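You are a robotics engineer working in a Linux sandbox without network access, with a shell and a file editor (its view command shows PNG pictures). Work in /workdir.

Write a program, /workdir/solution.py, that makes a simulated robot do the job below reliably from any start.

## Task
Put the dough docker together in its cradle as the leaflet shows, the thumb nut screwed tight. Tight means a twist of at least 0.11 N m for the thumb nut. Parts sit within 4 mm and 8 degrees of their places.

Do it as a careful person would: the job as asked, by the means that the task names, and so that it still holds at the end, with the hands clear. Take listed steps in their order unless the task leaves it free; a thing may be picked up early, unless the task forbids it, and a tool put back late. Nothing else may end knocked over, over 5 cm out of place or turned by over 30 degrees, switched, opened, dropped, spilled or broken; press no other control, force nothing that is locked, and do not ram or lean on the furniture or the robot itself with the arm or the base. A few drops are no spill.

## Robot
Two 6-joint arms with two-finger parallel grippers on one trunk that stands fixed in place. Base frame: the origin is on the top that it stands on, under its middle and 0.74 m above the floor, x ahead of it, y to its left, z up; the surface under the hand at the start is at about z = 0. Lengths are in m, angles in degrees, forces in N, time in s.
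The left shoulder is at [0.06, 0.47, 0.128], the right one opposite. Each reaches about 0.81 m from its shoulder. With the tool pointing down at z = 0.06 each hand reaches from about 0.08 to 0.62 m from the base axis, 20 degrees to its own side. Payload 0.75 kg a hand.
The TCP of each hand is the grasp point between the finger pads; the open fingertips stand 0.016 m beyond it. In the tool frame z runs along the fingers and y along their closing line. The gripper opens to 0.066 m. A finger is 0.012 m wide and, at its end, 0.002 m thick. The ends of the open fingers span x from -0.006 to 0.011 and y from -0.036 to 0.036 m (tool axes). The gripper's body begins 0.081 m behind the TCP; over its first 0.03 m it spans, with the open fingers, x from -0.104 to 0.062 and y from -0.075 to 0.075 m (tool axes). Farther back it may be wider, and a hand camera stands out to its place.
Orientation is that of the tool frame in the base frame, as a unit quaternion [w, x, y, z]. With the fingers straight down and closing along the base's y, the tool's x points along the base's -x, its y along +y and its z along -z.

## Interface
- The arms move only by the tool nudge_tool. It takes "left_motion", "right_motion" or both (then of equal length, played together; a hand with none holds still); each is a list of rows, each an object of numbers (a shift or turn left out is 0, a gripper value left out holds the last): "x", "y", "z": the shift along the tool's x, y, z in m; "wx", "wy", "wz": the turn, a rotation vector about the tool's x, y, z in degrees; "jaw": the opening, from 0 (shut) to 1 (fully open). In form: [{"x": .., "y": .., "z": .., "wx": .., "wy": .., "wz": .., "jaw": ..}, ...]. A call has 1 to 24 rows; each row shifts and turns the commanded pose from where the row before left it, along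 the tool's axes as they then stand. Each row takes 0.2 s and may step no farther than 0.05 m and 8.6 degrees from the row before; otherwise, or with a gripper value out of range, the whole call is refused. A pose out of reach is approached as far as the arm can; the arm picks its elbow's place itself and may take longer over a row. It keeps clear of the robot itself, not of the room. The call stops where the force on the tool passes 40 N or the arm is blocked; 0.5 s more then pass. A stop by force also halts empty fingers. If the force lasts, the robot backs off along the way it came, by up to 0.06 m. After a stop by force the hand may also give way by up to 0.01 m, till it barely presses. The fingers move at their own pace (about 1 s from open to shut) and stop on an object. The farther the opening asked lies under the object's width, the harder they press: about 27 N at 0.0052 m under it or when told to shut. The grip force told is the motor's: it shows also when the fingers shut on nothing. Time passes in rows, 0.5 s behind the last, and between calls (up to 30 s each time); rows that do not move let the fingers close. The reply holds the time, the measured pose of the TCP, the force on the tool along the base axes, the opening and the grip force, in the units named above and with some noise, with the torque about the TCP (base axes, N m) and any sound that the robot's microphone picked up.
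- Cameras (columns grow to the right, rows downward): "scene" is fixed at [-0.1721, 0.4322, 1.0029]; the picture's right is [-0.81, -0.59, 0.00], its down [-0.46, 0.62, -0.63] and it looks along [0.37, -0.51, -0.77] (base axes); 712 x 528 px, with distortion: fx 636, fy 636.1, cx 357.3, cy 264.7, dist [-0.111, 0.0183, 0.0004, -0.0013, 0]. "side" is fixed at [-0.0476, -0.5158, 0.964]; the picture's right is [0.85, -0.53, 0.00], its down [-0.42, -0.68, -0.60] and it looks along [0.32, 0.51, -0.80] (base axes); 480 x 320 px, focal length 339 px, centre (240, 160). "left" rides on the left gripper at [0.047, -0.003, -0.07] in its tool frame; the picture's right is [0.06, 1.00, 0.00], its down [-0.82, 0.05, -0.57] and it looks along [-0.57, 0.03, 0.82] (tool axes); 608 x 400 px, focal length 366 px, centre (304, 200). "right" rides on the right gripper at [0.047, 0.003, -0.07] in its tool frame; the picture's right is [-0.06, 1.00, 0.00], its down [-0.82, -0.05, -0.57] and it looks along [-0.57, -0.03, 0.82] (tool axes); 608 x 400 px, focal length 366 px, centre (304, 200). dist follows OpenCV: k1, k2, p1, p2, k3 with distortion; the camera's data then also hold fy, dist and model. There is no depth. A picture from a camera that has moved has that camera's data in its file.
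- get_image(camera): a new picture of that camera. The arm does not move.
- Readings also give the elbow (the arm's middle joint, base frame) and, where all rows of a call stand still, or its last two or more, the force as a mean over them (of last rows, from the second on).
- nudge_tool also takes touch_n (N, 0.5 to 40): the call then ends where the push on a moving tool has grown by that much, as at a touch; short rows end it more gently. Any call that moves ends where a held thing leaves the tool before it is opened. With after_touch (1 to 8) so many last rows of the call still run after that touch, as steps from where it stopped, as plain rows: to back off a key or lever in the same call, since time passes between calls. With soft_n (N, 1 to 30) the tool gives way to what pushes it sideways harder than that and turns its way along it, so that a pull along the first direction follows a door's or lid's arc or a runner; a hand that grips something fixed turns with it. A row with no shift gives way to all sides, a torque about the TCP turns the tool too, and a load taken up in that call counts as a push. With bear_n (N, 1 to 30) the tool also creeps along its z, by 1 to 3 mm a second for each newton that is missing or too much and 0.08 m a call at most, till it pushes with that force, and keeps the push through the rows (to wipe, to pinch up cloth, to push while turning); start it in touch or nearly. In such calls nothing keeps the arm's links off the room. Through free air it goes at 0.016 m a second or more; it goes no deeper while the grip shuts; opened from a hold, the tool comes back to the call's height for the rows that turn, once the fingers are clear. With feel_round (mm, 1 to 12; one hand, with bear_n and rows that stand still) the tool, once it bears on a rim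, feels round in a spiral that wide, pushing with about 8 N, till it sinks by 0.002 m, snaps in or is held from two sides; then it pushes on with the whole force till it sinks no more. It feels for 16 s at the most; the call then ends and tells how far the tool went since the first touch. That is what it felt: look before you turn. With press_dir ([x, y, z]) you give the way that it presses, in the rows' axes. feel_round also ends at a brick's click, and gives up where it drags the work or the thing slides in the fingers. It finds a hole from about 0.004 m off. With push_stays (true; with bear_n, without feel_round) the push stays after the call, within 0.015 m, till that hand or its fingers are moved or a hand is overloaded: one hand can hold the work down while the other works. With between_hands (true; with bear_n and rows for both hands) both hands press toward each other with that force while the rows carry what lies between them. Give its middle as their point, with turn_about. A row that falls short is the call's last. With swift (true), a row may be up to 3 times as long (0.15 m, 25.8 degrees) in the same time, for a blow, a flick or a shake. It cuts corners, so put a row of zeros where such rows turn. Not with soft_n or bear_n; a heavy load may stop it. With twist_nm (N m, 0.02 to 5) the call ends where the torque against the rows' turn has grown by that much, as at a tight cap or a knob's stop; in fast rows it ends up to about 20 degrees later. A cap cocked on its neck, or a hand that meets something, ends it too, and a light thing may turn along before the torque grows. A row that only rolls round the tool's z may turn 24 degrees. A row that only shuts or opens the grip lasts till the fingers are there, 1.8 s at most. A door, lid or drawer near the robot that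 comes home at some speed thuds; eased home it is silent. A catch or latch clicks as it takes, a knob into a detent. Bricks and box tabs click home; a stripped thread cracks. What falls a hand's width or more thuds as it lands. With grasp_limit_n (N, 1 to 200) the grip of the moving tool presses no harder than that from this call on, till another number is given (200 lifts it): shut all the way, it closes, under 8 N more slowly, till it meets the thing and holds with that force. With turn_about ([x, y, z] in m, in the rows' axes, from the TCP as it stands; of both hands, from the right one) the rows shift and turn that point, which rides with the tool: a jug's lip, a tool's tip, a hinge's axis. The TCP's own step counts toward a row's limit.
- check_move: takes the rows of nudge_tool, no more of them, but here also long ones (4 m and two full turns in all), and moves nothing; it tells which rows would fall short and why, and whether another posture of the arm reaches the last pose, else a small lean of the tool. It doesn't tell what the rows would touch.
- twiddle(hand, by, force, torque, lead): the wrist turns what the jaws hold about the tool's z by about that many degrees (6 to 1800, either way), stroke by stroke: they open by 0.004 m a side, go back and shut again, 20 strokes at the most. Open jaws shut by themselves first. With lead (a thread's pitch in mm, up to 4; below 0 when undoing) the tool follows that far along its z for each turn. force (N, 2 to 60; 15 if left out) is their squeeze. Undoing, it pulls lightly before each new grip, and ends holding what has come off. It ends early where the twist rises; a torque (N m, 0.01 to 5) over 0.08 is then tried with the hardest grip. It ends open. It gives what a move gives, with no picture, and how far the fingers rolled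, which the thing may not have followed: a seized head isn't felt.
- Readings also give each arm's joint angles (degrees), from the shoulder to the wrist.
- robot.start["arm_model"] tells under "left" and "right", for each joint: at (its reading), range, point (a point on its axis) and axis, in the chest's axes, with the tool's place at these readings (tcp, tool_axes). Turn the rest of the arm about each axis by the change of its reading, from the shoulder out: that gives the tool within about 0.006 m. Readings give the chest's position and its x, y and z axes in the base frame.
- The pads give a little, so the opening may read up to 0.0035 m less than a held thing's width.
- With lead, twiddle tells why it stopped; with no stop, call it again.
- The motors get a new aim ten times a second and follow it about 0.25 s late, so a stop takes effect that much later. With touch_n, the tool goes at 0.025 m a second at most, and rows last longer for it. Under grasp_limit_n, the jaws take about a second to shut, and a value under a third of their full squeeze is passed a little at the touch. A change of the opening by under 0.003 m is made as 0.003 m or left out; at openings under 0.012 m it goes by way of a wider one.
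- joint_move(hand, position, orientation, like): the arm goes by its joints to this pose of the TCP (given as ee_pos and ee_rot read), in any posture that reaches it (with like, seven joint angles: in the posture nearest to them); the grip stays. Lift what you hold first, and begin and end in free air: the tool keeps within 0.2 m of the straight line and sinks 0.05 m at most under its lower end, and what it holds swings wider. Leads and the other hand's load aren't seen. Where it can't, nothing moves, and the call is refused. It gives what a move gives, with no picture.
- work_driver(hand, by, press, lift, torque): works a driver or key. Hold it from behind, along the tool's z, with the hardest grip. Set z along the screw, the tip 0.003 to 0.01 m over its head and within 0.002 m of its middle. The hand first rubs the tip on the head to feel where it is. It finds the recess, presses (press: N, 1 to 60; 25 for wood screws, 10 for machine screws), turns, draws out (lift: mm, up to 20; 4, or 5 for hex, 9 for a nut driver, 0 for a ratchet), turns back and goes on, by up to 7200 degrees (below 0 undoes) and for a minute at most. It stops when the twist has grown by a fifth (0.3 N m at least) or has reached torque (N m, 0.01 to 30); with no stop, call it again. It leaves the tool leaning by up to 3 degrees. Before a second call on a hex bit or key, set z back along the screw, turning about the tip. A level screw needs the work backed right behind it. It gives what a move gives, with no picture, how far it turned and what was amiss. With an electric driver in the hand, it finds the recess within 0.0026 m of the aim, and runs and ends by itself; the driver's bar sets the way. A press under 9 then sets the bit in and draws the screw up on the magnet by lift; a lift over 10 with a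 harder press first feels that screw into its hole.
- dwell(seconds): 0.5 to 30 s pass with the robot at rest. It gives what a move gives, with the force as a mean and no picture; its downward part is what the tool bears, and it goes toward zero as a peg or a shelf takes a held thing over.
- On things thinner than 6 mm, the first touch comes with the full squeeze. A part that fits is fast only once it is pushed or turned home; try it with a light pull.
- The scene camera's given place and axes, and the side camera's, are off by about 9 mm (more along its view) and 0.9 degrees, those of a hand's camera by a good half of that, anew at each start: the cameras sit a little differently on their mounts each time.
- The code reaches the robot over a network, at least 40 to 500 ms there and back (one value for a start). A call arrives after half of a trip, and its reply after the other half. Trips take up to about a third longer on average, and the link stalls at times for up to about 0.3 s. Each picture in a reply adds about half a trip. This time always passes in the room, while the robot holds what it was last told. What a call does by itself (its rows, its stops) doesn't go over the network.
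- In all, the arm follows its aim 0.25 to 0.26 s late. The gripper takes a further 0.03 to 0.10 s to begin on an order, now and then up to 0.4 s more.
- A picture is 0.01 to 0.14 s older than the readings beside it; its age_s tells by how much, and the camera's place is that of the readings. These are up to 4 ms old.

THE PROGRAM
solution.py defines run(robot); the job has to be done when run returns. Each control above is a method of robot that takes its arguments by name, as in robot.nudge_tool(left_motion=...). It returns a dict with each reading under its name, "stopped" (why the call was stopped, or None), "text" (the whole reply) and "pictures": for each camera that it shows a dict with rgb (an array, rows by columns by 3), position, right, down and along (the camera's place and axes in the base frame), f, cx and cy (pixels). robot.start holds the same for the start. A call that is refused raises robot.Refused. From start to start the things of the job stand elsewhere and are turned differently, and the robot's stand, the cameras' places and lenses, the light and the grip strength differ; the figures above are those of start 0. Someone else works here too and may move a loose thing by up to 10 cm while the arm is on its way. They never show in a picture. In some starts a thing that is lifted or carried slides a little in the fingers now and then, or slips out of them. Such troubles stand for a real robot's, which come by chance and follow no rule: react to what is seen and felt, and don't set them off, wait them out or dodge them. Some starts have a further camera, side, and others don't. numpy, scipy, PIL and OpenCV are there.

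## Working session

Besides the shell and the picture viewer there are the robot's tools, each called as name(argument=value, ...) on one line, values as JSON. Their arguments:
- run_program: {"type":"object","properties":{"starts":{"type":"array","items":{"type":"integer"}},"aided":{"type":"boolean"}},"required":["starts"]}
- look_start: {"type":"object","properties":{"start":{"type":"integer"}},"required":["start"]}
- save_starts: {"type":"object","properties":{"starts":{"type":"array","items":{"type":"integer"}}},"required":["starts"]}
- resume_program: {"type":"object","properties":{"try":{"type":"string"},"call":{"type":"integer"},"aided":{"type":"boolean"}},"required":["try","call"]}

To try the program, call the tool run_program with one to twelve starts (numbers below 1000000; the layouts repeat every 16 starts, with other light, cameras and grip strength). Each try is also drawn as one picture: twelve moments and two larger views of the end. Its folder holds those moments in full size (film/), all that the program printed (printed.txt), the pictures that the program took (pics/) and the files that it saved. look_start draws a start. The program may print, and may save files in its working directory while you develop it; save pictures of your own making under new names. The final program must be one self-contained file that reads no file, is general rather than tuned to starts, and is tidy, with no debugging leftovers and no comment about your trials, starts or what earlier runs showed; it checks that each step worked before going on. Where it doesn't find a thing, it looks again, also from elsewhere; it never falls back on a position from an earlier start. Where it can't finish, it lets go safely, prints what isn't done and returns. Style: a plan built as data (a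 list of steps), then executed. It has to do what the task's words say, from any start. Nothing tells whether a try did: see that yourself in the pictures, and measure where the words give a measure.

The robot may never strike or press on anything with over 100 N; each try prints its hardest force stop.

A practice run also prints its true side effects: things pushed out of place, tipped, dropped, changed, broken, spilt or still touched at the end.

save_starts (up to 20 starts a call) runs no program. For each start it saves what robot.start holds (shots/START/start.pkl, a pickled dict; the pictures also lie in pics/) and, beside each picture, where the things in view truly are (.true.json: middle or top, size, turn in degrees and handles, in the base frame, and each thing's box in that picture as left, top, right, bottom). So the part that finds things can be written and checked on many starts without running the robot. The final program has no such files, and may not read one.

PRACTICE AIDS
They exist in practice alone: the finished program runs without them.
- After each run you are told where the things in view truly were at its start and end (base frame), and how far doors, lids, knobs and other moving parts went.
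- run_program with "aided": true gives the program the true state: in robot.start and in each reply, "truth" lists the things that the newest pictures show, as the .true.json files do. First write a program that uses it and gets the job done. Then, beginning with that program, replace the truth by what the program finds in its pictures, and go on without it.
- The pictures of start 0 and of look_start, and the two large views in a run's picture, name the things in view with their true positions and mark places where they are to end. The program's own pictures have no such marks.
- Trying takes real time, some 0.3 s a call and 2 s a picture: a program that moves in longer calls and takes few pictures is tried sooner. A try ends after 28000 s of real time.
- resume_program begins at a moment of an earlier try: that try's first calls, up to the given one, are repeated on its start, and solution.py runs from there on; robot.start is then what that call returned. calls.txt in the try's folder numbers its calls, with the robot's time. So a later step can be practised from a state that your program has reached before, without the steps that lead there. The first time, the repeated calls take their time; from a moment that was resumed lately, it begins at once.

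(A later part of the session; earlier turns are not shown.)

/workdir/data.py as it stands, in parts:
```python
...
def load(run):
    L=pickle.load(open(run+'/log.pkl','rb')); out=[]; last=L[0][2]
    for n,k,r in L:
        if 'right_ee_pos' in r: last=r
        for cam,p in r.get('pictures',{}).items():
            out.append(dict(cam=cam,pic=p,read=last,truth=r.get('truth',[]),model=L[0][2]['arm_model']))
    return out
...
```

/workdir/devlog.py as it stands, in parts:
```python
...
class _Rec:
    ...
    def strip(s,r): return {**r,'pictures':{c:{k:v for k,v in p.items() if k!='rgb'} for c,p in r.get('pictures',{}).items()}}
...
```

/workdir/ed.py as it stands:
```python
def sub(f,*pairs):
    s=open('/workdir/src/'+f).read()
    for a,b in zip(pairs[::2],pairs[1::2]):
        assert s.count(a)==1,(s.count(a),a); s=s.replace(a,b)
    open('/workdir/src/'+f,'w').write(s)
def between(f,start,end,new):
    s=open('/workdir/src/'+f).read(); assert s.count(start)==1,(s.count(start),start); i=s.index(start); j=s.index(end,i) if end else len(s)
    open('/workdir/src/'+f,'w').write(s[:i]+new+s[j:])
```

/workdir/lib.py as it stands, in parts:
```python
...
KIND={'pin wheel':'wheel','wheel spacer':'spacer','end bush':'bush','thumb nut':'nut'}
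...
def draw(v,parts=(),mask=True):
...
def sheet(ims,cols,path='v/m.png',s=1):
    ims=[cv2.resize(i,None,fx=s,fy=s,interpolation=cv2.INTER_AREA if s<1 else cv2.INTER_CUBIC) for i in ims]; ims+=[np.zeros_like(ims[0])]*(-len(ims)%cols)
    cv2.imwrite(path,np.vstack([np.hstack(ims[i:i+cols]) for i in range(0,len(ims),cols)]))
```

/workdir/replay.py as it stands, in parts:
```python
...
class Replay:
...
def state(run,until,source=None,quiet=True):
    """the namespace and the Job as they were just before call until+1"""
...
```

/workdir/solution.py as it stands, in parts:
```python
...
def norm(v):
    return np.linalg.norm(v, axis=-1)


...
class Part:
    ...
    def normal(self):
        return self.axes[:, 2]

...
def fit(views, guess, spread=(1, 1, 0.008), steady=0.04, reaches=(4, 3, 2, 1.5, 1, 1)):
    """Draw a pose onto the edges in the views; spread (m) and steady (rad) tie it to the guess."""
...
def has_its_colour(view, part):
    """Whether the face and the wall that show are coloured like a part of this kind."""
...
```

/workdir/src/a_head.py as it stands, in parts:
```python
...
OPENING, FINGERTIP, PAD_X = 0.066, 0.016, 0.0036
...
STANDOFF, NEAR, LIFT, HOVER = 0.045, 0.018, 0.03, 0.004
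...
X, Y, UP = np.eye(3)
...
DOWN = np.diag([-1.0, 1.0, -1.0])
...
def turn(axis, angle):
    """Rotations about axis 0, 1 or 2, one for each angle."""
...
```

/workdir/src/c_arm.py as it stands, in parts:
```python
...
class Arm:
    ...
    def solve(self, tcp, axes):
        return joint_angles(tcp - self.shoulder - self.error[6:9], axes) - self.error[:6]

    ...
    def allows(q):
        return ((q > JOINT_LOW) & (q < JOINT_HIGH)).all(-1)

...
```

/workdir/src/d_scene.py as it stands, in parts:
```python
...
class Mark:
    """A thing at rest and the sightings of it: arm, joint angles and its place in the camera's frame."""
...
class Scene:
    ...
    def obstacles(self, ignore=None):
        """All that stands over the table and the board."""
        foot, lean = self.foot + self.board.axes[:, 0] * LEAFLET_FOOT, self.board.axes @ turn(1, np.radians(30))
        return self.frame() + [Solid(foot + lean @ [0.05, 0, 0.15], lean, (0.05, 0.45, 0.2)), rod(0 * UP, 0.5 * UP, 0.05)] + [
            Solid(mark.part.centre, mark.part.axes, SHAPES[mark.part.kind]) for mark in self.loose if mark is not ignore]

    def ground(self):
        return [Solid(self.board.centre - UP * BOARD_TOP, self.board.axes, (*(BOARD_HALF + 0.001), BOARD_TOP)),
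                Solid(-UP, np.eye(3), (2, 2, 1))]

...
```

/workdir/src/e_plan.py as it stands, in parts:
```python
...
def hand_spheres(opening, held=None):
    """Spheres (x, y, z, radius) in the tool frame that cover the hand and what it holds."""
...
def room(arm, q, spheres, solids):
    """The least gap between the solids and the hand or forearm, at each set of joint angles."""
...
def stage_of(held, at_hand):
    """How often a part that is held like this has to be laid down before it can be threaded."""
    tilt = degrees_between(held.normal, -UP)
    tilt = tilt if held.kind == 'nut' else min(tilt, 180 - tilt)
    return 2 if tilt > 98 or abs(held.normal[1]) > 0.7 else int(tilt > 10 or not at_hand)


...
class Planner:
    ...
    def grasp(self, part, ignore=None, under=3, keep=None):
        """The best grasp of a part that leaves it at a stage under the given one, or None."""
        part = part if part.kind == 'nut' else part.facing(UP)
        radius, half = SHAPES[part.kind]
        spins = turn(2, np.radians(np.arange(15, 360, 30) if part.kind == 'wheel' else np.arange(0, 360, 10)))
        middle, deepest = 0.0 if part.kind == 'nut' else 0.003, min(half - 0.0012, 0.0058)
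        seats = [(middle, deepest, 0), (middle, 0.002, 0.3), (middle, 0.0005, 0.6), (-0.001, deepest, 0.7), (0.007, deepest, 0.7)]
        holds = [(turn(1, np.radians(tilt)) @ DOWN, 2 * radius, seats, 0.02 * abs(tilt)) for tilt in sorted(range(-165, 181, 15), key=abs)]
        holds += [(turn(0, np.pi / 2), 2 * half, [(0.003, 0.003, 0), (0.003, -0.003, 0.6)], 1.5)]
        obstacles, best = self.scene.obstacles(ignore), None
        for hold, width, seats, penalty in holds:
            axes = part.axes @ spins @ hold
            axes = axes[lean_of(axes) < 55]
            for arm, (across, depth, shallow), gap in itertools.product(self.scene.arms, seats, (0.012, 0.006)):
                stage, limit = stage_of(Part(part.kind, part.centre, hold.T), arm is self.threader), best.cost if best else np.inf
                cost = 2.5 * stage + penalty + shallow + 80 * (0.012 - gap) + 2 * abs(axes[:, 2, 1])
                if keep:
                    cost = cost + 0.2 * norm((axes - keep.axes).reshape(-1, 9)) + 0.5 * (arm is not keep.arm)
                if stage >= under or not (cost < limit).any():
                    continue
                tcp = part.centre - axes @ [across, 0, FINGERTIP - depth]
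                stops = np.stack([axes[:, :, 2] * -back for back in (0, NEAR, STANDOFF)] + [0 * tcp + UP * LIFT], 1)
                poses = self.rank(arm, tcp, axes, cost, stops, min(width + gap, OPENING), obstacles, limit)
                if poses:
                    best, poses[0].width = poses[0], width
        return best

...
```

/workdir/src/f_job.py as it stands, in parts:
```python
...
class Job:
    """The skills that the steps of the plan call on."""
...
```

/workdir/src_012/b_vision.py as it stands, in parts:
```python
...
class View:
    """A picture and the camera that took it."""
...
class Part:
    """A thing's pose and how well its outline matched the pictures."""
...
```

```bash
cd /workdir && python - <<'E'
import pickle,numpy as np
L=pickle.load(open('runs/013_start11/log.pkl','rb'))
last=None
for i,(n,k,r) in enumerate(L):
    if i>570 and r.get('truth'):
        W=sorted([(t['centre'][2],t['name'][-5:],t['yaw']) for t in r['truth'] if abs(t['centre'][0]-0.286)<0.004 and abs(t['centre'][1]-0.01)<0.008 or t['name']=='docker frame'])
        s=' '.join('%s%.0f:%.0f'%(b[0:2].strip(),a*1e3,c) for a,b,c in W)
        if s!=last: print(i,s); last=s
E
sed -n '/=== start_nut/,$p' runs/013_start11/log.txt | grep -v "settle\|sight\|held" | cut -c1-140; ls v | head -50
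```

```text
571 b38:-79 wh48:118 pa58:112 wh68:179 pa78:85 wh88:-60 fr95:-92 pa97:174 wh107:-180 pa117:50 wh127:30 pa137:174 wh147:-120
577 b38:-79 wh48:118 pa58:112 wh68:179 pa78:85 wh88:-60 pa97:174 wh107:-180 pa117:50 wh127:30 pa137:174 wh147:-120
578 b38:-79 wh48:118 pa58:112 wh68:179 pa78:85 wh88:-60 fr95:-92 pa97:174 wh107:-180 pa117:50 wh127:30 pa137:174 wh147:-120
598 b38:-79 wh48:118 pa58:112 wh68:179 pa78:85 wh88:-60 pa97:174 wh107:-180 pa117:50 wh127:30 pa137:174 wh147:-120
600 b38:-79 wh48:118 pa58:112 wh68:179 pa78:85 wh88:-60 fr95:-92 pa97:174 wh107:-180 pa117:50 wh127:30 pa137:174 wh147:-120
621 b38:-79 wh48:118 pa58:112 wh68:179 pa78:85 wh88:-60 fr95:-92 pa97:174 wh107:-180 pa117:50 wh127:30 pa137:174 wh147:-120 b183:166
622 b38:-78 wh48:118 pa58:112 wh68:180 pa78:85 wh88:-60 fr95:-91 pa97:174 wh107:-179 pa117:50 wh127:30 pa137:174 wh147:-120 b179:166
623 b38:-78 wh48:118 pa58:112 wh68:180 pa78:85 wh88:-60 fr95:-91 pa97:174 wh107:-179 pa117:50 wh127:30 pa137:174 wh147:-120 b180:166
624 b38:-78 wh48:118 pa58:112 wh68:180 pa78:85 wh88:-60 fr95:-91 pa97:174 wh107:-179 pa117:50 wh127:30 pa137:174 wh147:-120 b183:166
626 b38:-78 wh48:118 pa58:112 wh68:180 pa78:85 wh88:-60 fr95:-91 pa97:174 wh107:-179 pa117:50 wh127:30 pa137:174 wh147:-120 b184:166
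629 b38:-78 wh48:118 pa58:112 wh68:180 pa78:85 wh88:-60 fr95:-91 pa97:174 wh107:-179 pa117:50 wh127:30 pa137:174 wh147:-120 b178:166
630 b38:-78 wh48:118 pa58:112 wh68:180 pa78:85 wh88:-60 fr95:-91 pa97:174 wh107:-179 pa117:50 wh127:30 pa137:174 wh147:-120 b174:166
631 b38:-78 wh48:118 pa58:112 wh68:180 pa78:85 wh88:-60 fr95:-91 pa97:174 wh107:-179 pa117:50 wh127:30 pa137:174 wh147:-120 b169:166
632 b38:-78 wh48:118 pa58:112 wh68:180 pa78:85 wh88:-60 fr95:-91 pa97:175 wh107:-179 pa117:50 wh127:30 pa137:174 wh147:-120 b162:166
633 b38:-78 wh48:118 pa58:112 wh68:180 pa78:85 wh88:-60 fr95:-91 pa97:175 wh107:-179 pa117:50 wh127:30 pa137:174 wh147:-120 b157:166
659 b38:-78 wh48:118 pa58:112 wh68:180 pa78:85 wh88:-60 fr95:-91 pa97:175 wh107:-179 pa117:50 wh127:30 pa137:174 wh147:-120 b157:166 b196:32
660 b38:-78 wh48:118 pa58:112 wh68:180 pa78:85 wh88:-60 fr95:-91 pa97:175 wh107:-179 pa117:50 wh127:30 pa137:174 wh147:-120 b157:166 b187:32
665 b38:-78 wh48:118 pa58:112 wh68:180 pa78:85 wh88:-60 fr95:-91 pa97:175 wh107:-179 pa117:50 wh127:30 pa137:174 wh147:-120 b157:166 b189:32
667 b38:-78 wh48:118 pa58:112 wh68:180 pa78:85 wh88:-60 fr95:-91 pa97:175 wh107:-179 pa117:50 wh127:30 pa137:174 wh147:-120 b157:166 b189:33
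668 b38:-78 wh48:118 pa58:112 wh68:180 pa78:85 wh88:-60 fr95:-91 pa97:175 wh107:-179 pa117:50 wh127:30 pa137:174 wh147:-120 b157:166 b190:32
673 b38:-78 wh48:118 pa58:112 wh68:180 pa78:85 wh88:-60 fr95:-91 pa97:175 wh107:-179 pa117:50 wh127:30 pa137:174 wh147:-120 b157:166 b184:33
676 b38:-78 wh48:118 pa58:112 wh68:180 pa78:85 wh88:-60 fr95:-91 pa97:174 wh107:-179 pa117:50 wh127:30 pa137:174 wh147:-120 b157:166 b183:114
677 b38:-78 wh48:118 pa58:112 wh68:180 pa78:85 wh88:-60 fr95:-91 pa97:175 wh107:-179 pa117:51 wh127:31 pa137:175 wh147:-119 b157:166 b183:102
678 b38:-78 wh48:119 pa58:113 wh68:-178 pa78:90 wh88:-53 fr95:-91 pa97:180 wh107:-173 pa117:56 wh127:36 pa137:-171 wh147:-107 b157:-178 b181:97
694 b38:-77 wh48:119 pa58:113 wh68:-178 pa78:90 wh88:-53 fr95:-90 pa98:180 wh107:-173 pa117:56 wh127:36 pa137:-171 wh147:-107 b157:-178 b181:97
695 b38:-77 wh48:120 pa58:113 wh68:-178 pa78:90 wh88:-53 fr95:-90 pa98:180 wh108:-173 pa118:56 wh127:37 pa137:-171 wh147:-107 b157:-177 b181:97
696 b38:-77 wh48:120 pa58:114 wh68:-178 pa78:91 wh88:-53 fr95:-90 pa97:180 wh107:-173 pa117:56 wh127:37 pa137:-171 wh147:-107 b157:-177 b181:169
705 b38:-77 wh48:120 pa58:114 wh68:-178 pa78:91 wh88:-53 fr95:-90 pa97:-180 wh107:-173 pa117:56 wh127:37 pa137:-171 wh147:-107 b157:-177 b181:169
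706 b38:-77 wh48:120 pa58:114 wh68:-178 pa78:91 wh88:-53 fr95:-90 pa97:-180 wh107:-173 pa117:56 wh127:37 pa137:-170 wh147:-107 b157:-177 b180:-119
707 b38:-77 wh48:120 pa58:114 wh68:-178 pa78:91 wh88:-53 fr95:-90 pa97:-180 wh107:-173 pa117:56 wh127:37 pa137:-171 wh147:-107 b157:-177 b180:-119
714 b38:-77 wh48:120 pa58:114 wh68:-178 pa78:91 wh88:-53 fr95:-90 pa98:-180 wh107:-173 pa117:56 wh127:37 pa137:-170 wh147:-107 b157:-177 b180:-119
715 b38:-77 wh48:120 pa58:114 wh68:-178 pa78:91 wh88:-53 fr95:-90 pa97:-180 wh107:-173 pa117:56 wh127:37 pa137:-170 wh147:-107 b157:-177 b180:-119
716 b38:-77 wh48:120 pa58:114 wh68:-178 pa78:91 wh88:-53 fr96:-90 pa97:180 wh107:-173 pa117:56 wh127:36 pa137:-171 wh147:-107 b157:-177 b179:-47
717 b38:-77 wh48:120 pa58:114 wh68:-178 pa78:91 wh88:-53 fr95:-90 pa97:180 wh107:-173 pa117:56 wh127:37 pa137:-171 wh147:-107 b157:-177 b179:-47
724 b38:-77 wh48:120 pa58:114 wh68:-178 pa78:91 wh88:-53 fr95:-90 pa98:-180 wh107:-173 pa117:56 wh127:37 pa137:-171 wh147:-107 b157:-177 b179:-47
725 b38:-77 wh48:120 pa58:114 wh68:-178 pa78:91 wh88:-53 fr95:-90 pa97:-180 wh107:-173 pa117:56 wh127:37 pa137:-170 wh147:-107 b157:-177 b179:-47
726 b38:-77 wh48:120 pa58:114 wh68:-178 pa78:91 wh88:-53 fr95:-90 pa97:180 wh107:-173 pa117:56 wh127:37 pa137:-171 wh147:-107 b157:-177 b178:24
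727 b38:-77 wh48:120 pa58:114 wh68:-178 pa78:91 wh88:-53 fr95:-90 pa97:-180 wh107:-173 pa117:56 wh127:37 pa137:-171 wh147:-107 b157:-177 b178:24
734 b38:-77 wh48:120 pa58:114 wh68:-178 pa78:91 wh88:-53 fr95:-90 pa97:-180 wh107:-173 pa117:56 wh127:37 pa137:-170 wh147:-107 b157:-177 b178:24
735 b38:-77 wh48:120 pa58:114 wh68:-178 pa78:91 wh88:-53 fr95:-90 pa97:-180 wh107:-173 pa117:56 wh127:37 pa137:-171 wh147:-107 b157:-177 b178:24
736 b38:-77 wh48:120 pa58:114 wh68:-178 pa78:91 wh88:-53 fr96:-90 pa97:180 wh107:-173 pa117:56 wh127:36 pa137:-171 wh147:-107 b157:-177 b177:102
737 b38:-77 wh48:120 pa58:114 wh68:-178 pa78:91 wh88:-53 fr95:-90 pa97:-180 wh107:-173 pa117:56 wh127:37 pa137:-170 wh147:-107 b157:-177 b177:102
744 b38:-77 wh48:120 pa58:114 wh68:-178 pa78:91 wh88:-53 fr95:-90 pa98:-180 wh107:-173 pa117:56 wh127:37 pa137:-170 wh147:-107 b157:-177 b177:102
745 b38:-77 wh48:120 pa58:114 wh68:-178 pa78:91 wh88:-53 fr95:-90 pa97:-180 wh107:-173 pa117:56 wh127:37 pa137:-170 wh147:-107 b157:-177 b177:102
746 b38:-77 wh48:120 pa58:114 wh68:-178 pa78:91 wh88:-53 fr95:-90 pa97:180 wh107:-173 pa117:56 wh127:37 pa137:-171 wh147:-107 b157:-177 b176:175
747 b38:-77 wh48:120 pa58:114 wh68:-178 pa78:91 wh88:-53 fr95:-90 pa97:-180 wh107:-173 pa117:56 wh127:37 pa137:-170 wh147:-107 b157:-177 b176:175
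756 b38:-77 wh48:120 pa58:114 wh68:-178 pa78:91 wh88:-53 fr95:-90 pa97:180 wh107:-173 pa117:56 wh127:37 pa137:-171 wh147:-107 b157:-177 b175:-112
757 b38:-77 wh48:120 pa58:114 wh68:-178 pa78:91 wh88:-53 fr95:-90 pa97:180 wh107:-173 pa117:56 wh127:37 pa137:-171 wh147:-107 b157:-177 b175:-113
766 b38:-77 wh48:120 pa58:114 wh68:-178 pa78:91 wh88:-53 fr95:-90 pa97:180 wh107:-173 pa117:56 wh127:37 pa137:-171 wh147:-107 b157:-177 b174:-39
767 b38:-77 wh48:120 pa58:114 wh68:-178 pa78:91 wh88:-53 fr95:-90 pa97:180 wh107:-173 pa117:56 wh127:37 pa137:-171 wh147:-107 b157:-177 b174:-40
773 b38:-77 wh48:120 pa58:114 wh68:-178 pa78:91 wh88:-53 fr95:-90 pa97:-180 wh107:-173 pa117:56 wh127:37 pa137:-171 wh147:-107 b157:-177 b174:-40
774 b38:-77 wh48:120 pa58:114 wh68:-178 pa78:91 wh88:-53 fr95:-90 pa97:-180 wh107:-173 pa117:56 wh127:37 pa137:-171 wh147:-107 b157:-177 b174:-39
775 b38:-76 wh48:121 pa58:115 wh68:-177 pa78:92 wh88:-52 fr95:-89 pa97:-179 wh107:-172 pa117:57 wh127:37 pa137:-170 wh147:-106 b157:-176 b173:-157
776 b38:-76 wh48:121 pa58:115 wh68:-177 pa78:92 wh88:-52 fr95:-89 pa97:-179 wh107:-172 pa117:57 wh127:37 pa137:-170 wh147:-106 b157:-176 b173:-156
777 b38:-77 wh48:120 pa58:114 wh68:-178 pa78:91 wh88:-53 fr95:-90 pa97:-180 wh107:-173 pa117:56 wh127:37 pa137:-170 wh147:-107 b157:-177 b173:-160
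778 b38:-77 wh48:120 pa58:114 wh68:-177 pa78:91 wh88:-53 fr95:-90 pa97:-180 wh107:-173 pa117:56 wh127:37 pa137:-170 wh147:-107 b157:-177 b173:-160
782 b38:-77 wh48:120 pa58:114 wh68:-177 pa78:91 wh88:-53 fr95:-90 pa97:-180 wh107:-173 pa117:56 wh127:37 pa137:-170 wh147:-107 b157:-177 b173:-164
795 b38:-77 wh48:120 pa58:114 wh68:-177 pa78:91 wh88:-53 pa97:-180 wh107:-173 pa117:56 wh127:37 pa137:-170 wh147:-107 b157:-177 b173:-164
 637  1045s === start_nut
 646  1057s   line [-0.5 -0.1 1.6] F [-1.9 0.7 -0.6]
 651  1064s   line [-0.4 0.1 -2.5] F [-0.6 0.4 -0.7]
 658  1076s tip [286.0 16.7 175.3] q 0.871 0.668 [0.82, 0.0, 0.93] off [0.6 4.7] [([0.381, 0.011, 0.095], 2)]
 673  1094s   line [2.0 -1.8 1.8] F [0.3 -2.0 1.2]
 674  1095s   line [2.0 -1.9 4.8] F [0.5 -2.1 1.6]
 675  1097s   line [1.6 -2.0 6.3] F [-0.4 -0.6 0.0]
 679  1106s   line [1.0 -0.7 7.2] F [-2.2 2.5 -1.3]
 683  1114s on_stack [285.3 16.6 181.5] 0.798 0 err[-0.7 2.6 0.5] tilt 1 yaw 97.0 [([0.381, 0.011, 0.095], 1)]
 683  1114s === tighten_nut
 685  1116s on_stack [285.3 16.5 181.3] 0.808 -1 err[-0.7 2.5 0.3] tilt 1 yaw 97.0 [([0.381, 0.011, 0.095], 1)]
 689  1124s on_stack [285.7 14.2 181.4] 0.855 0 err[-0.3 0.2 0.4] tilt 1 yaw 97.0 [([0.381, 0.011, 0.095], 1)]
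 699  1142s on_stack [285.3 9.6 181.4] 0.857 0 err[0.3 0.6 0.4] tilt 0 yaw 169.0 [([0.381, 0.01, 0.095], 0)]
 709  1161s on_stack [284.5 9.6 180.3] 0.874 3 err[0.5 0.6 0.3] tilt 0 yaw -119.0 [([0.38, 0.01, 0.095], 0)]
 719  1180s on_stack [284.7 9.7 179.5] 0.853 5 err[-0.3 0.7 0.5] tilt 0 yaw -47.0 [([0.38, 0.01, 0.095], 0)]
 729  1198s on_stack [284.3 8.5 178.7] 0.776 3 err[0.3 -0.5 0.7] tilt 1 yaw 24.0 [([0.38, 0.01, 0.095], 1)]
 739  1217s on_stack [285.6 8.9 177.6] 0.844 1 err[-0.4 -0.1 0.6] tilt 0 yaw 102.0 [([0.381, 0.01, 0.095], 0)]
 749  1235s on_stack [284.1 9.9 176.8] 0.879 2 err[0.1 0.9 0.8] tilt 0 yaw 175.0 [([0.38, 0.01, 0.095], 0)]
 759  1253s on_stack [284.8 9.3 175.5] 0.880 6 err[-0.2 0.3 0.5] tilt 1 yaw -113.0 [([0.38, 0.01, 0.095], 1)]
 769  1270s on_stack [284.3 10.1 174.2] 0.922 2 err[0.3 1.1 0.2] tilt 1 yaw -40.0 [([0.38, 0.01, 0.095], 1)]
 775  1280s STOPPED stopped in row 12 (left hand): the torque grew by the amount asked; the commanded pose is now the measured one
 775  1280s TROUBLE the left arm stopped: stopped in row 12 (left hand): the torque grew by the amount asked; the commanded pose is now the 
 781  1285s twist 0.190
 786  1289s twist 0.210
 791  1296s on_stack [285.7 10.2 173.6] 0.859 2 err[-0.3 2.2 0.6] tilt 1 yaw -164.0 [([0.381, 0.01, 0.095], 1)]
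 791  1296s === stand_frame
 793  1297s on_stack [285.5 10.1 173.8] 0.862 3 err[-0.5 2.1 0.8] tilt 1 yaw -164.0 [([0.381, 0.01, 0.095], 1)]
 796  1307s END cpu 44 s pictures 165
m.png
m2.png
sc0.png
sc1.png
sc2.png
sc3.png
```

```bash
cd /workdir && export OMP_NUM_THREADS=1 OPENBLAS_NUM_THREADS=1; cat > t44.py <<'E'
from replay import *
import dill_free if False else None
E
cat > snap.py <<'E'
"""snap.py run call -> a pickled scene (marks, arms' calibration) to study with the current sources"""
from replay import *
run,call=sys.argv[1],int(sys.argv[2])
G,job,views=state(run,call); sc=job.scene
pp=lambda p:p and dict(kind=p.kind,centre=p.centre,axes=p.axes,quality=p.quality,shown=p.shown)
S=dict(start=job.arms[0].robot.start,board=pp(sc.board),foot=sc.foot,tip=sc.tip,stack=sc.stack,loose=[pp(m.part) for m in sc.loose],
  arms=[{k:(pp(v) if k=='held' else v) for k,v in a.__dict__.items() if k not in('robot','view')} for a in job.arms],
  views={i:{**{k:v for k,v in w.__dict__.items() if k!='arm'},'side':w.arm.side} for i,w in views.items() if i>call-40})
pickle.dump(S,open('%s/snap%d.pkl'%(run,call),'wb'))
E
cat >> lib.py <<'E'
def load(run,call):
    S=pickle.load(open('runs/%s/snap%d.pkl'%(run,call),'rb')); job=Job(types.SimpleNamespace(start=S['start'])); sc=job.scene
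    for a,d in zip(job.arms,S['arms']): a.__dict__.update(d); a.held=d['held'] and Part(**d['held'])
    sc.board,sc.foot,sc.tip,sc.stack=Part(**S['board']),S['foot'],S['tip'],S['stack']; sc.loose=[Mark(Part(**p)) for p in S['loose']]; V={}
    for i,d in S['views'].items():
        v=View.__new__(View); v.__dict__.update(d); v.arm=job.arms[d['side']=='right']; V[i]=v.arm.view=v
    return job,V
E
(python snap.py runs/013_start2 873 > /dev/null & python snap.py runs/013_start3 268 >/dev/null; wait); python - <<'E'
from lib import *
job,V=load('013_start2',873); sc=job.scene
for m in sc.loose:
    g=job.planner.grasp(m.part,m); print(m.part.kind,m.part.centre,m.part.normal,m.part.quality,g and (g.arm.side,g.cost))
print(sc.board.centre,sc.board.axes[:,0],sc.foot)
E
```

```text
nut [0.4986 0.0277 0.0225] [ 0. -0.  1.] 0.9264090769173751 ('left', np.float64(3.0651169828767744))
spacer [ 0.5312 -0.0445  0.0051] [-0.  0.  1.] 0.9120743704615195 None
bush [ 0.3382 -0.1453  0.019 ] [-0.  0.  1.] 0.8461743121507618 ('right', np.float64(3.398788049929984))
[ 0.3547 -0.0897  0.014 ] [1.     0.0001 0.    ] [ 0.2857 -0.0897  0.    ]
```

View /workdir/runs/013_start2/pics/000_side.png

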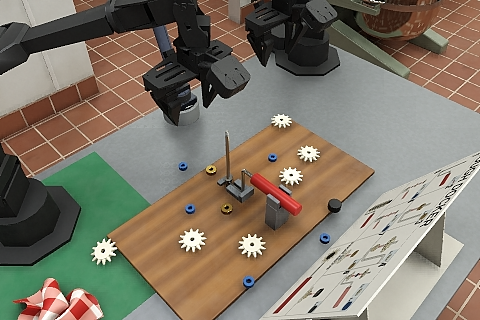

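```bash
cd /workdir && export OMP_NUM_THREADS=1 OPENBLAS_NUM_THREADS=1; cat > t44.py <<'E'
from lib import *
job,V=load('013_start2',873); sc=job.scene; m=sc.loose[1]; part=m.part
names=['cradle','post','rodv','rodh','handle','axle']+['st%d'%i for i in range(len(sc.stack))]+['leaflet','trunk']+[x.part.kind for x in sc.loose if x is not m]+['board','table']
solids=sc.obstacles(m)+sc.ground(); out=[]
for arm in job.arms:
  for tilt in range(-45,46,5):
    for side in (0,):
      axes=turn(2,np.radians(np.arange(0,360,5)))@turn(1,np.radians(tilt))@turn(0,np.radians(side))@DOWN
      tcp=part.centre-axes@[0.003,0,FINGERTIP-0.002]
      stops=np.stack([axes[:,:,2]*-b for b in(0,NEAR,STANDOFF)]+[0*tcp+UP*LIFT],1); q=arm.solve(tcp[:,None]+stops,axes[:,None]); ok=(arm.allows(q-0.02)&arm.allows(q+0.02)).all(1)
      for i in np.where(ok)[0]:
        g=np.array([room(arm,q[i],hand_spheres(0.026),[s]) for s in solids]); g2=g[:-2].min(1); o=np.argsort(g2)[:2]
        out.append((g2.min(),arm.side,tilt,i*5,[(names[k],(g[k]*1e3).round(1).tolist()) for k in o],(g[-2:].min(1)*1e3).round(1),np.degrees(q[i,:,2].min()).round()))
out.sort(key=lambda x:-x[0])
for o in out[:22]: print(*o[1:])
print(len(out))
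E
python t44.py
```

```text
left 35 120 [('leaflet', [10.5, 22.3, 30.0, 25.5]), ('nut', [10.9, 16.9, 26.3, 30.0])] [2.2 1.2] 43.0
left 35 115 [('leaflet', [10.2, 21.4, 30.0, 25.2]), ('nut', [14.1, 19.4, 28.2, 30.0])] [2.6 1.2] 40.0
left 35 110 [('leaflet', [9.7, 20.2, 30.0, 24.7]), ('nut', [11.8, 17.6, 26.8, 30.0])] [3.3 1.2] 37.0
left 35 105 [('nut', [9.2, 15.5, 25.4, 30.0]), ('leaflet', [9.2, 18.9, 30.0, 24.2])] [4.2 1.2] 31.0
left 40 115 [('nut', [9.0, 14.0, 22.3, 30.0]), ('leaflet', [10.2, 21.3, 30.0, 25.2])] [0.5 1. ] 50.0
left -35 305 [('nut', [6.6, 14.0, 24.0, 30.0]), ('post', [8.0, 18.5, 30.0, 20.0])] [1.1 0.5] 41.0
left -35 290 [('nut', [6.6, 16.5, 25.7, 30.0]), ('leaflet', [9.7, 20.1, 30.0, 24.7])] [2.5 0.5] 32.0
left -35 300 [('nut', [6.6, 15.8, 25.3, 30.0]), ('leaflet', [10.6, 22.4, 30.0, 25.6])] [1.3 0.5] 39.0
left -35 285 [('nut', [6.6, 14.4, 24.3, 30.0]), ('leaflet', [9.1, 18.8, 30.0, 24.1])] [3.6 0.5] 26.0
left -35 295 [('nut', [6.5, 18.4, 27.1, 30.0]), ('leaflet', [10.3, 21.4, 30.0, 25.3])] [1.8 0.5] 36.0
left 40 110 [('nut', [6.4, 11.8, 20.8, 30.0]), ('leaflet', [9.6, 19.9, 30.0, 24.6])] [1.4 1. ] 47.0
left 40 120 [('nut', [5.4, 11.1, 20.3, 30.0]), ('leaflet', [10.8, 22.7, 30.0, 25.8])] [-0.1  1. ] 52.0
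left 45 115 [('nut', [4.6, 8.8, 16.4, 28.0]), ('leaflet', [10.0, 21.0, 30.0, 25.0])] [-5.3  0.8] 57.0
left 40 105 [('nut', [3.4, 9.6, 19.4, 29.2]), ('leaflet', [7.2, 16.7, 30.0, 22.2])] [2.5 1. ] 43.0
left 45 110 [('nut', [1.4, 6.2, 14.8, 26.5]), ('leaflet', [9.4, 19.6, 30.0, 24.4])] [-5.3  0.8] 55.0
left -35 310 [('post', [1.2, 11.7, 30.0, 15.5]), ('nut', [6.1, 12.9, 23.3, 30.0])] [1.  0.5] 41.0
left -40 310 [('nut', [0.2, 7.0, 17.4, 26.6]), ('post', [7.4, 17.1, 30.0, 16.4])] [-1.3  0.2] 52.0
left 45 120 [('nut', [0.1, 5.3, 14.3, 25.9]), ('leaflet', [10.6, 22.5, 30.0, 25.6])] [-5.3  0.8] 60.0
left 40 100 [('leaflet', [-0.0, 8.6, 21.5, 15.0]), ('nut', [1.5, 8.3, 18.6, 28.0])] [3.9 1. ] 37.0
left -40 280 [('nut', [-0.1, 7.2, 17.5, 26.9]), ('leaflet', [1.2, 9.8, 22.8, 16.2])] [3.4 0.2] 34.0
left -40 315 [('nut', [-0.2, 6.7, 17.4, 26.0]), ('post', [0.0, 9.3, 29.5, 11.2])] [-1.3  0.2] 52.0
left -40 305 [('nut', [-0.8, 8.0, 18.0, 27.7]), ('leaflet', [11.2, 23.8, 30.0, 26.2])] [-1.2  0.2] 51.0
377
```

```bash
cd /workdir && export OMP_NUM_THREADS=1 OPENBLAS_NUM_THREADS=1; python - <<'E'
from ed import *
sub('e_plan.py','range(-165, 181, 15)','range(-175, 181, 5)','int(tilt > 10 or','int(tilt > 8.5 or',
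"cost = cost + 0.2 * norm((axes - keep.axes).reshape(-1, 9)) + 0.5 * (arm is not keep.arm)",
"change = norm((axes - keep.axes).reshape(-1, 9))\n                    cost = cost + change + 5 * ((change > 0.3) | (arm is not keep.arm))")
E
cat > t45.py <<'E'
"""views at which a part was missed: t45.py run call..."""
from replay import *
import types,io,copy
def collect(run):
    mod=types.ModuleType('sol'); sys.modules['sol']=mod; G=mod.__dict__
    last=max([int(l.split()[0]) for l in open(run+'/log.txt') if 'not where it was' in l]+[0])
    exec(compile(open(run+'/solution.py').read(),'solution.py','exec'),G); G['_F']=io.StringIO(); out=[]; rb=Replay(run,last); f=G['Job'].sight; d=G['Scene'].detect; keep={}
    pp=lambda p:dict(kind=p.kind,centre=p.centre.copy(),axes=p.axes,quality=p.quality,shown=p.shown)
    def det(s,view,known=()):
        r=d(s,view,known); keep.update(view={k:v for k,v in view.__dict__.items() if k!='arm'},found=[pp(p) for p in r]); return r
    G['Scene'].detect=det
    def sight(s,arm,mark,g):
        before=pp(mark.part)
        try: return f(s,arm,mark,g)
        except G['Trouble'] as e:
            if 'not where' in str(e): out.append(dict(keep,call=rb.i,run=run,part=before,truth=G['_R'].truth))
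            raise
    G['Job'].sight=sight
    try: G['run'](rb)
    except Done: pass
    pickle.dump(out,open(run+'/missed.pkl','wb')); return run,len(out)
from multiprocessing import Pool
print(Pool(2,maxtasksperchild=1).map(collect,[r for p in sys.argv[1:] for r in sorted(glob.glob(p)) if not os.path.exists(r+'/missed.pkl')],1))
E
python t45.py 'runs/013_start[356]' 'runs/013_start1[25]' | tail -1; cat > t46.py <<'E'
from lib import *
ims=[]
for f in sorted(glob.glob(sys.argv[1]+'/missed.pkl')):
    for d in pickle.load(open(f,'rb')):
        v=View.__new__(View); v.__dict__.update(d['view']); p=Part(**d['part']); g=fit([v],p,(1,1,0.003))
        T=[t for t in d['truth'] if KIND.get(t['name'])==p.kind]; t=min(T,key=lambda t:norm(t['centre']-p.centre)) if T else None
        print(d['run'][5:],d['call'],p.kind,p.centre,p.normal.round(2),'refit q%.2f shown %.2f'%(g.quality,g.shown),has_its_colour(v,g),t and (t['centre'],t['tilt']))
        p.quality=0; ims.append(draw(v,[p]+[Part(**x) for x in d['found']])); cv2.putText(ims[-1],d['run'][5:]+' %d'%d['call'],(5,390),0,0.7,(0,255,255),2)
sheet(ims,4,s=0.7)
E
python t46.py 'runs/013_*'
```

```text
[('runs/013_start3', 4), ('runs/013_start5', 1), ('runs/013_start6', 1), ('runs/013_start12', 2), ('runs/013_start15', 2)]
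013_start12 40 bush [ 0.2226 -0.2316  0.0219] [ 0.73 -0.45  0.51] refit q0.30 shown 1.00 False ([0.221, -0.243, 0.019], 0)
013_start12 237 wheel [ 0.3506 -0.3435  0.019 ] [-0.  0.  1.] refit q0.09 shown 1.00 False ([0.419, -0.285, 0.019], 0)
013_start15 42 bush [ 0.1667 -0.0235  0.005 ] [0. 0. 1.] refit q0.07 shown 1.00 False ([0.183, 0.053, 0.005], 0)
013_start15 44 bush [ 0.1662 -0.0247  0.005 ] [-0. -0.  1.] refit q0.06 shown 1.00 False ([0.183, 0.053, 0.005], 0)
013_start3 243 spacer [ 0.1526 -0.0589  0.0202] [-0.76 -0.01  0.65] refit q0.26 shown 1.00 False ([0.153, -0.071, 0.01], 90)
013_start3 251 spacer [ 0.1442 -0.0722  0.0099] [ 1.   -0.02  0.01] refit q0.73 shown 1.00 True ([0.153, -0.071, 0.01], 90)
013_start3 255 spacer [ 0.4177 -0.0365  0.0272] [0.34 0.   0.94] refit q0.15 shown 1.00 False ([0.478, -0.046, 0.005], 180)
013_start3 321 spacer [ 0.153  -0.0589  0.0206] [-0.74  0.    0.68] refit q0.24 shown 1.00 False ([0.153, -0.071, 0.01], 90)
013_start5 157 spacer [0.1752 0.0252 0.005 ] [ 0. -0.  1.] refit q0.05 shown 1.00 False ([0.153, 0.092, 0.005], 0)
013_start6 444 wheel [0.2098 0.2479 0.0155] [0.01 0.5  0.87] refit q0.17 shown 1.00 True ([0.214, 0.256, 0.013], 23)
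```

View /workdir/v/m.png

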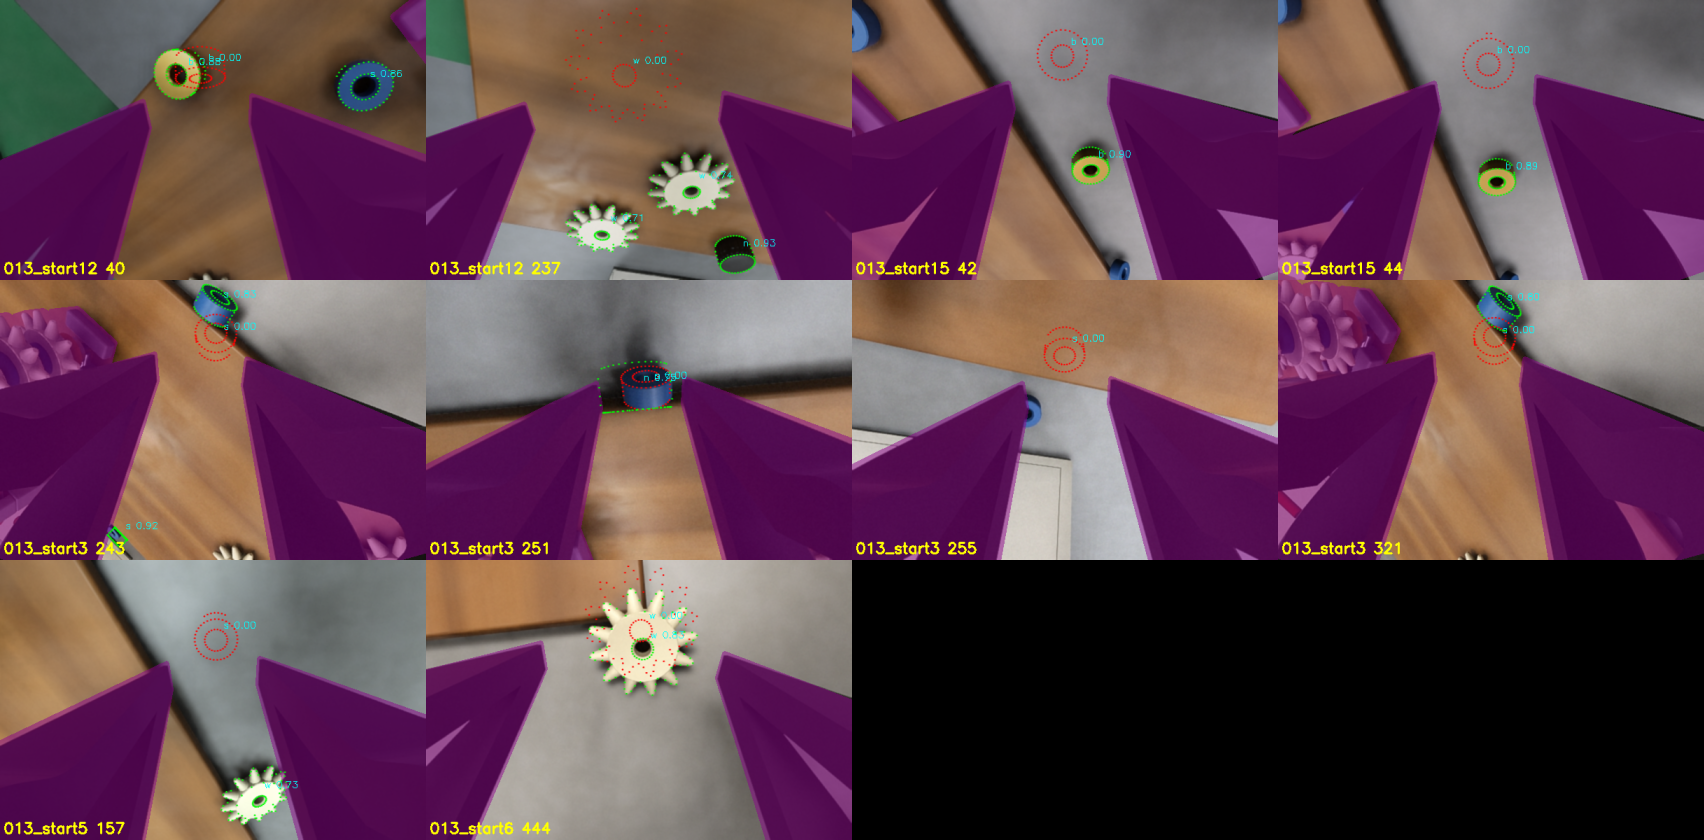

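```bash
cd /workdir && export OMP_NUM_THREADS=1 OPENBLAS_NUM_THREADS=1; cat > t47.py <<'E'
import pickle,glob,re,sys
for run in sorted(sum([glob.glob(p) for p in sys.argv[1:]],[])):
    T=open(run+'/log.txt').read()
    if '=== start_nut' not in T: continue
    part=T[T.index('=== start_nut'):T.index('=== tighten_nut') if '=== tighten_nut' in T else None].split('\n'); lines=[l for l in part if '  line' in l][-4:]
    L=pickle.load(open(run+'/log.pkl','rb')); c=int(lines[0].split()[0]); h='left' if 'left_motion' in L[c][1] else 'right'
    z=lambda i:[round(t['centre'][2]*1e3) for t in L[i][2].get('truth',[]) if t['name']=='thumb nut']
    print(run[5:],[l for l in part if ' tip ' in l][-1].split('tip')[1].split('q')[0],' | '.join(l.split('line')[1].strip() for l in lines[:3]))
    print('      nut z',[z(i) for i in range(c-1,c+7)],'hand z',[round(L[i][2][h+'_ee_pos'][2]*1e3,1) for i in range(c-1,c+5)],'Fz',[L[i][2][h+'_wrist_force'][2] for i in range(c+2,c+5)])
E
python t47.py 'runs/012_*' 'runs/013_*'; sed -n '/THREAD 13 /,/start_nut/p' runs/013_start5/log.txt | cut -c1-120 | sed -n 8,22p; cat t30.py | head -40
```

```text
012_start1  [283.2 -29.9 175.2]  [0.5 0.2 -0.0] F [-0.4 0.0 -1.6] | [0.5 0.2 1.5] F [2.7 3.4 2.0] | [0.5 -0.2 3.4] F [4.1 2.7 4.6]
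 588   996s held [2.1 0.0 13.4] [13.5 0.4] q 0.788 w 23.500
 591  1006s held [2.2 0.1 13.2] [14.7 -0.6] q 0.890 w 23.200
 592  1008s   line [-1.3 0.1 -1.0] F [-1.1 0.3 -0.1]
 593  1009s   line [-1.0 0.1 -0.4] F [-0.4 -0.1 0.3]
 595  1012s   line [-0.1 0.8 -4.8] F [0.0 0.5 0.4]
 596  1012s laid [236.8 37.8 19.0] 1
 602  1033s sight right [236.8 37.3 18.7] q 0.907 [-0.0 0.0] err[0.8 -0.7 -0.3] tilt 0 yaw 166.0 cost 1.065 lean 0
 604  1035s sight right [237.1 37.8 18.5] q 0.883 [-0.0 0.0] err[1.1 -0.2 -0.5] tilt 0 yaw 166.0 cost 1.082 lean 0
 608  1040s settle [-0.4 0.2 -0.4] 4
 609  1042s   line [-0.5 -1.1 0.5] F [-1.6 -4.3 -0.1]
 609  1042s settle [1.2 0.3 -0.5] 0
 611  1045s   line [-1.0 -0.8 -6.7] F [0.7 0.3 -0.7]
 612  1045s held [7.3 0.0 11.7] [-0.1 -0.9] q 0.827 w 23.800
 618  1056s held [7.1 -0.0 11.7] [2.1 -0.2] q 0.896 w 23.800
 618  1056s tip [287.4 -32.6 175.3] q 0.867 1.000 [0.86, 0.87, 0.88] off [0.1 7.5] [([0.381, -0.038, 0.095], 2)]
from t28 import *
def work(st):
    sc=truth_scene(st); pl=Planner(sc); out=[]; T0=time.time(); n=0
    for a in sc.arms: a.q=a.home
    def go(a,q,tag):
        try:
            t=time.time(); w=pl.route(a,q)
            if time.time()-t>2 or len(w)>4: out.append('  route %s %d corners %.1f s'%(tag,len(w),time.time()-t))
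        except Trouble as e: out.append('  route %s %s'%(tag,e))
        a.q=q
    for kind in STACK+['nut']:
        ms=sorted([m for m in sc.loose if m.part.kind==kind],key=lambda m:norm(m.part.centre-sc.foot))
        m=next((m for m in ms if pl.grasp(m.part,m)),None)
        if m is None: out.append('NONE for %s'%kind); m=ms[0]; sc.loose.remove(m); sc.stack.append(kind); continue
        for it in range(4):
            g=pl.grasp(m.part,m); a=g.arm; tag='%s %s'%(kind,np.round(m.part.centre,3)); n+=1
            for o in sc.arms:
                if o is not a and norm(o.q-o.home)>0.01: go(o,o.home,'home')
            if g.cost-2.5*g.stage>1.5: out.append('%s %s cost %.2f stage %d lean %d'%(tag,a.side,g.cost,g.stage,lean_of(g.axes)))
            a.width=g.opening; go(a,a.solve(g.back(STANDOFF),g.axes),'to '+tag)
            a.held=m.part.seen_from(g.tcp,g.axes); a.width=2*SHAPES[kind][0]; sc.loose.remove(m); a.q=a.solve(g.tcp+UP*LIFT,g.axes)
            if g.stage==0: break
            t=time.time()
            try: p=pl.landing(a)
            except Trouble as e: out.append('%s %s'%(tag,e)); break
            if time.time()-t>2 or p.cost>1.5: out.append('  landing %s %.1f s cost %.2f lean %d'%(tag,time.time()-t,p.cost,lean_of(p.axes)))
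            go(a,a.solve(p.back(STANDOFF),p.axes),'land '+tag); m=Mark(sc.settled(a.held.moved(p.tcp,p.axes))); sc.loose.append(m); a.held=None
        try:
            p=pl.on_axle(a); go(a,a.solve(p.back(0.02),p.axes),'axle '+tag)
            if p.cost>1.5: out.append('  on_axle %s cost %.2f'%(tag,p.cost))
        except Trouble as e: out.append('%s %s'%(tag,e))
        a.held=None
        if kind!='nut': sc.stack.append(kind)
    return n,time.time()-T0,out
if __name__=='__main__':
    from multiprocessing import Pool
    for st,(n,t,o) in enumerate(Pool(2).map(work,range(16))):
        print('layout',st,n,'grasps %.1f s'%t)
        for l in o: print('   ',l)Traceback (most recent call last):
  File "/workdir/t47.py", line 9, in <module>
    print('      nut z',[z(i) for i in range(c-1,c+7)],'hand z',[round(L[i][2][h+'_ee_pos'][2]*1e3,1) for i in range(c-1,c+5)],'Fz',[L[i][2][h+'_wrist_force'][2] for i in range(c+2,c+5)])
                                                                       ~~~~~~~^^^^^^^^^^^^^
KeyError: 'right_ee_pos'
```

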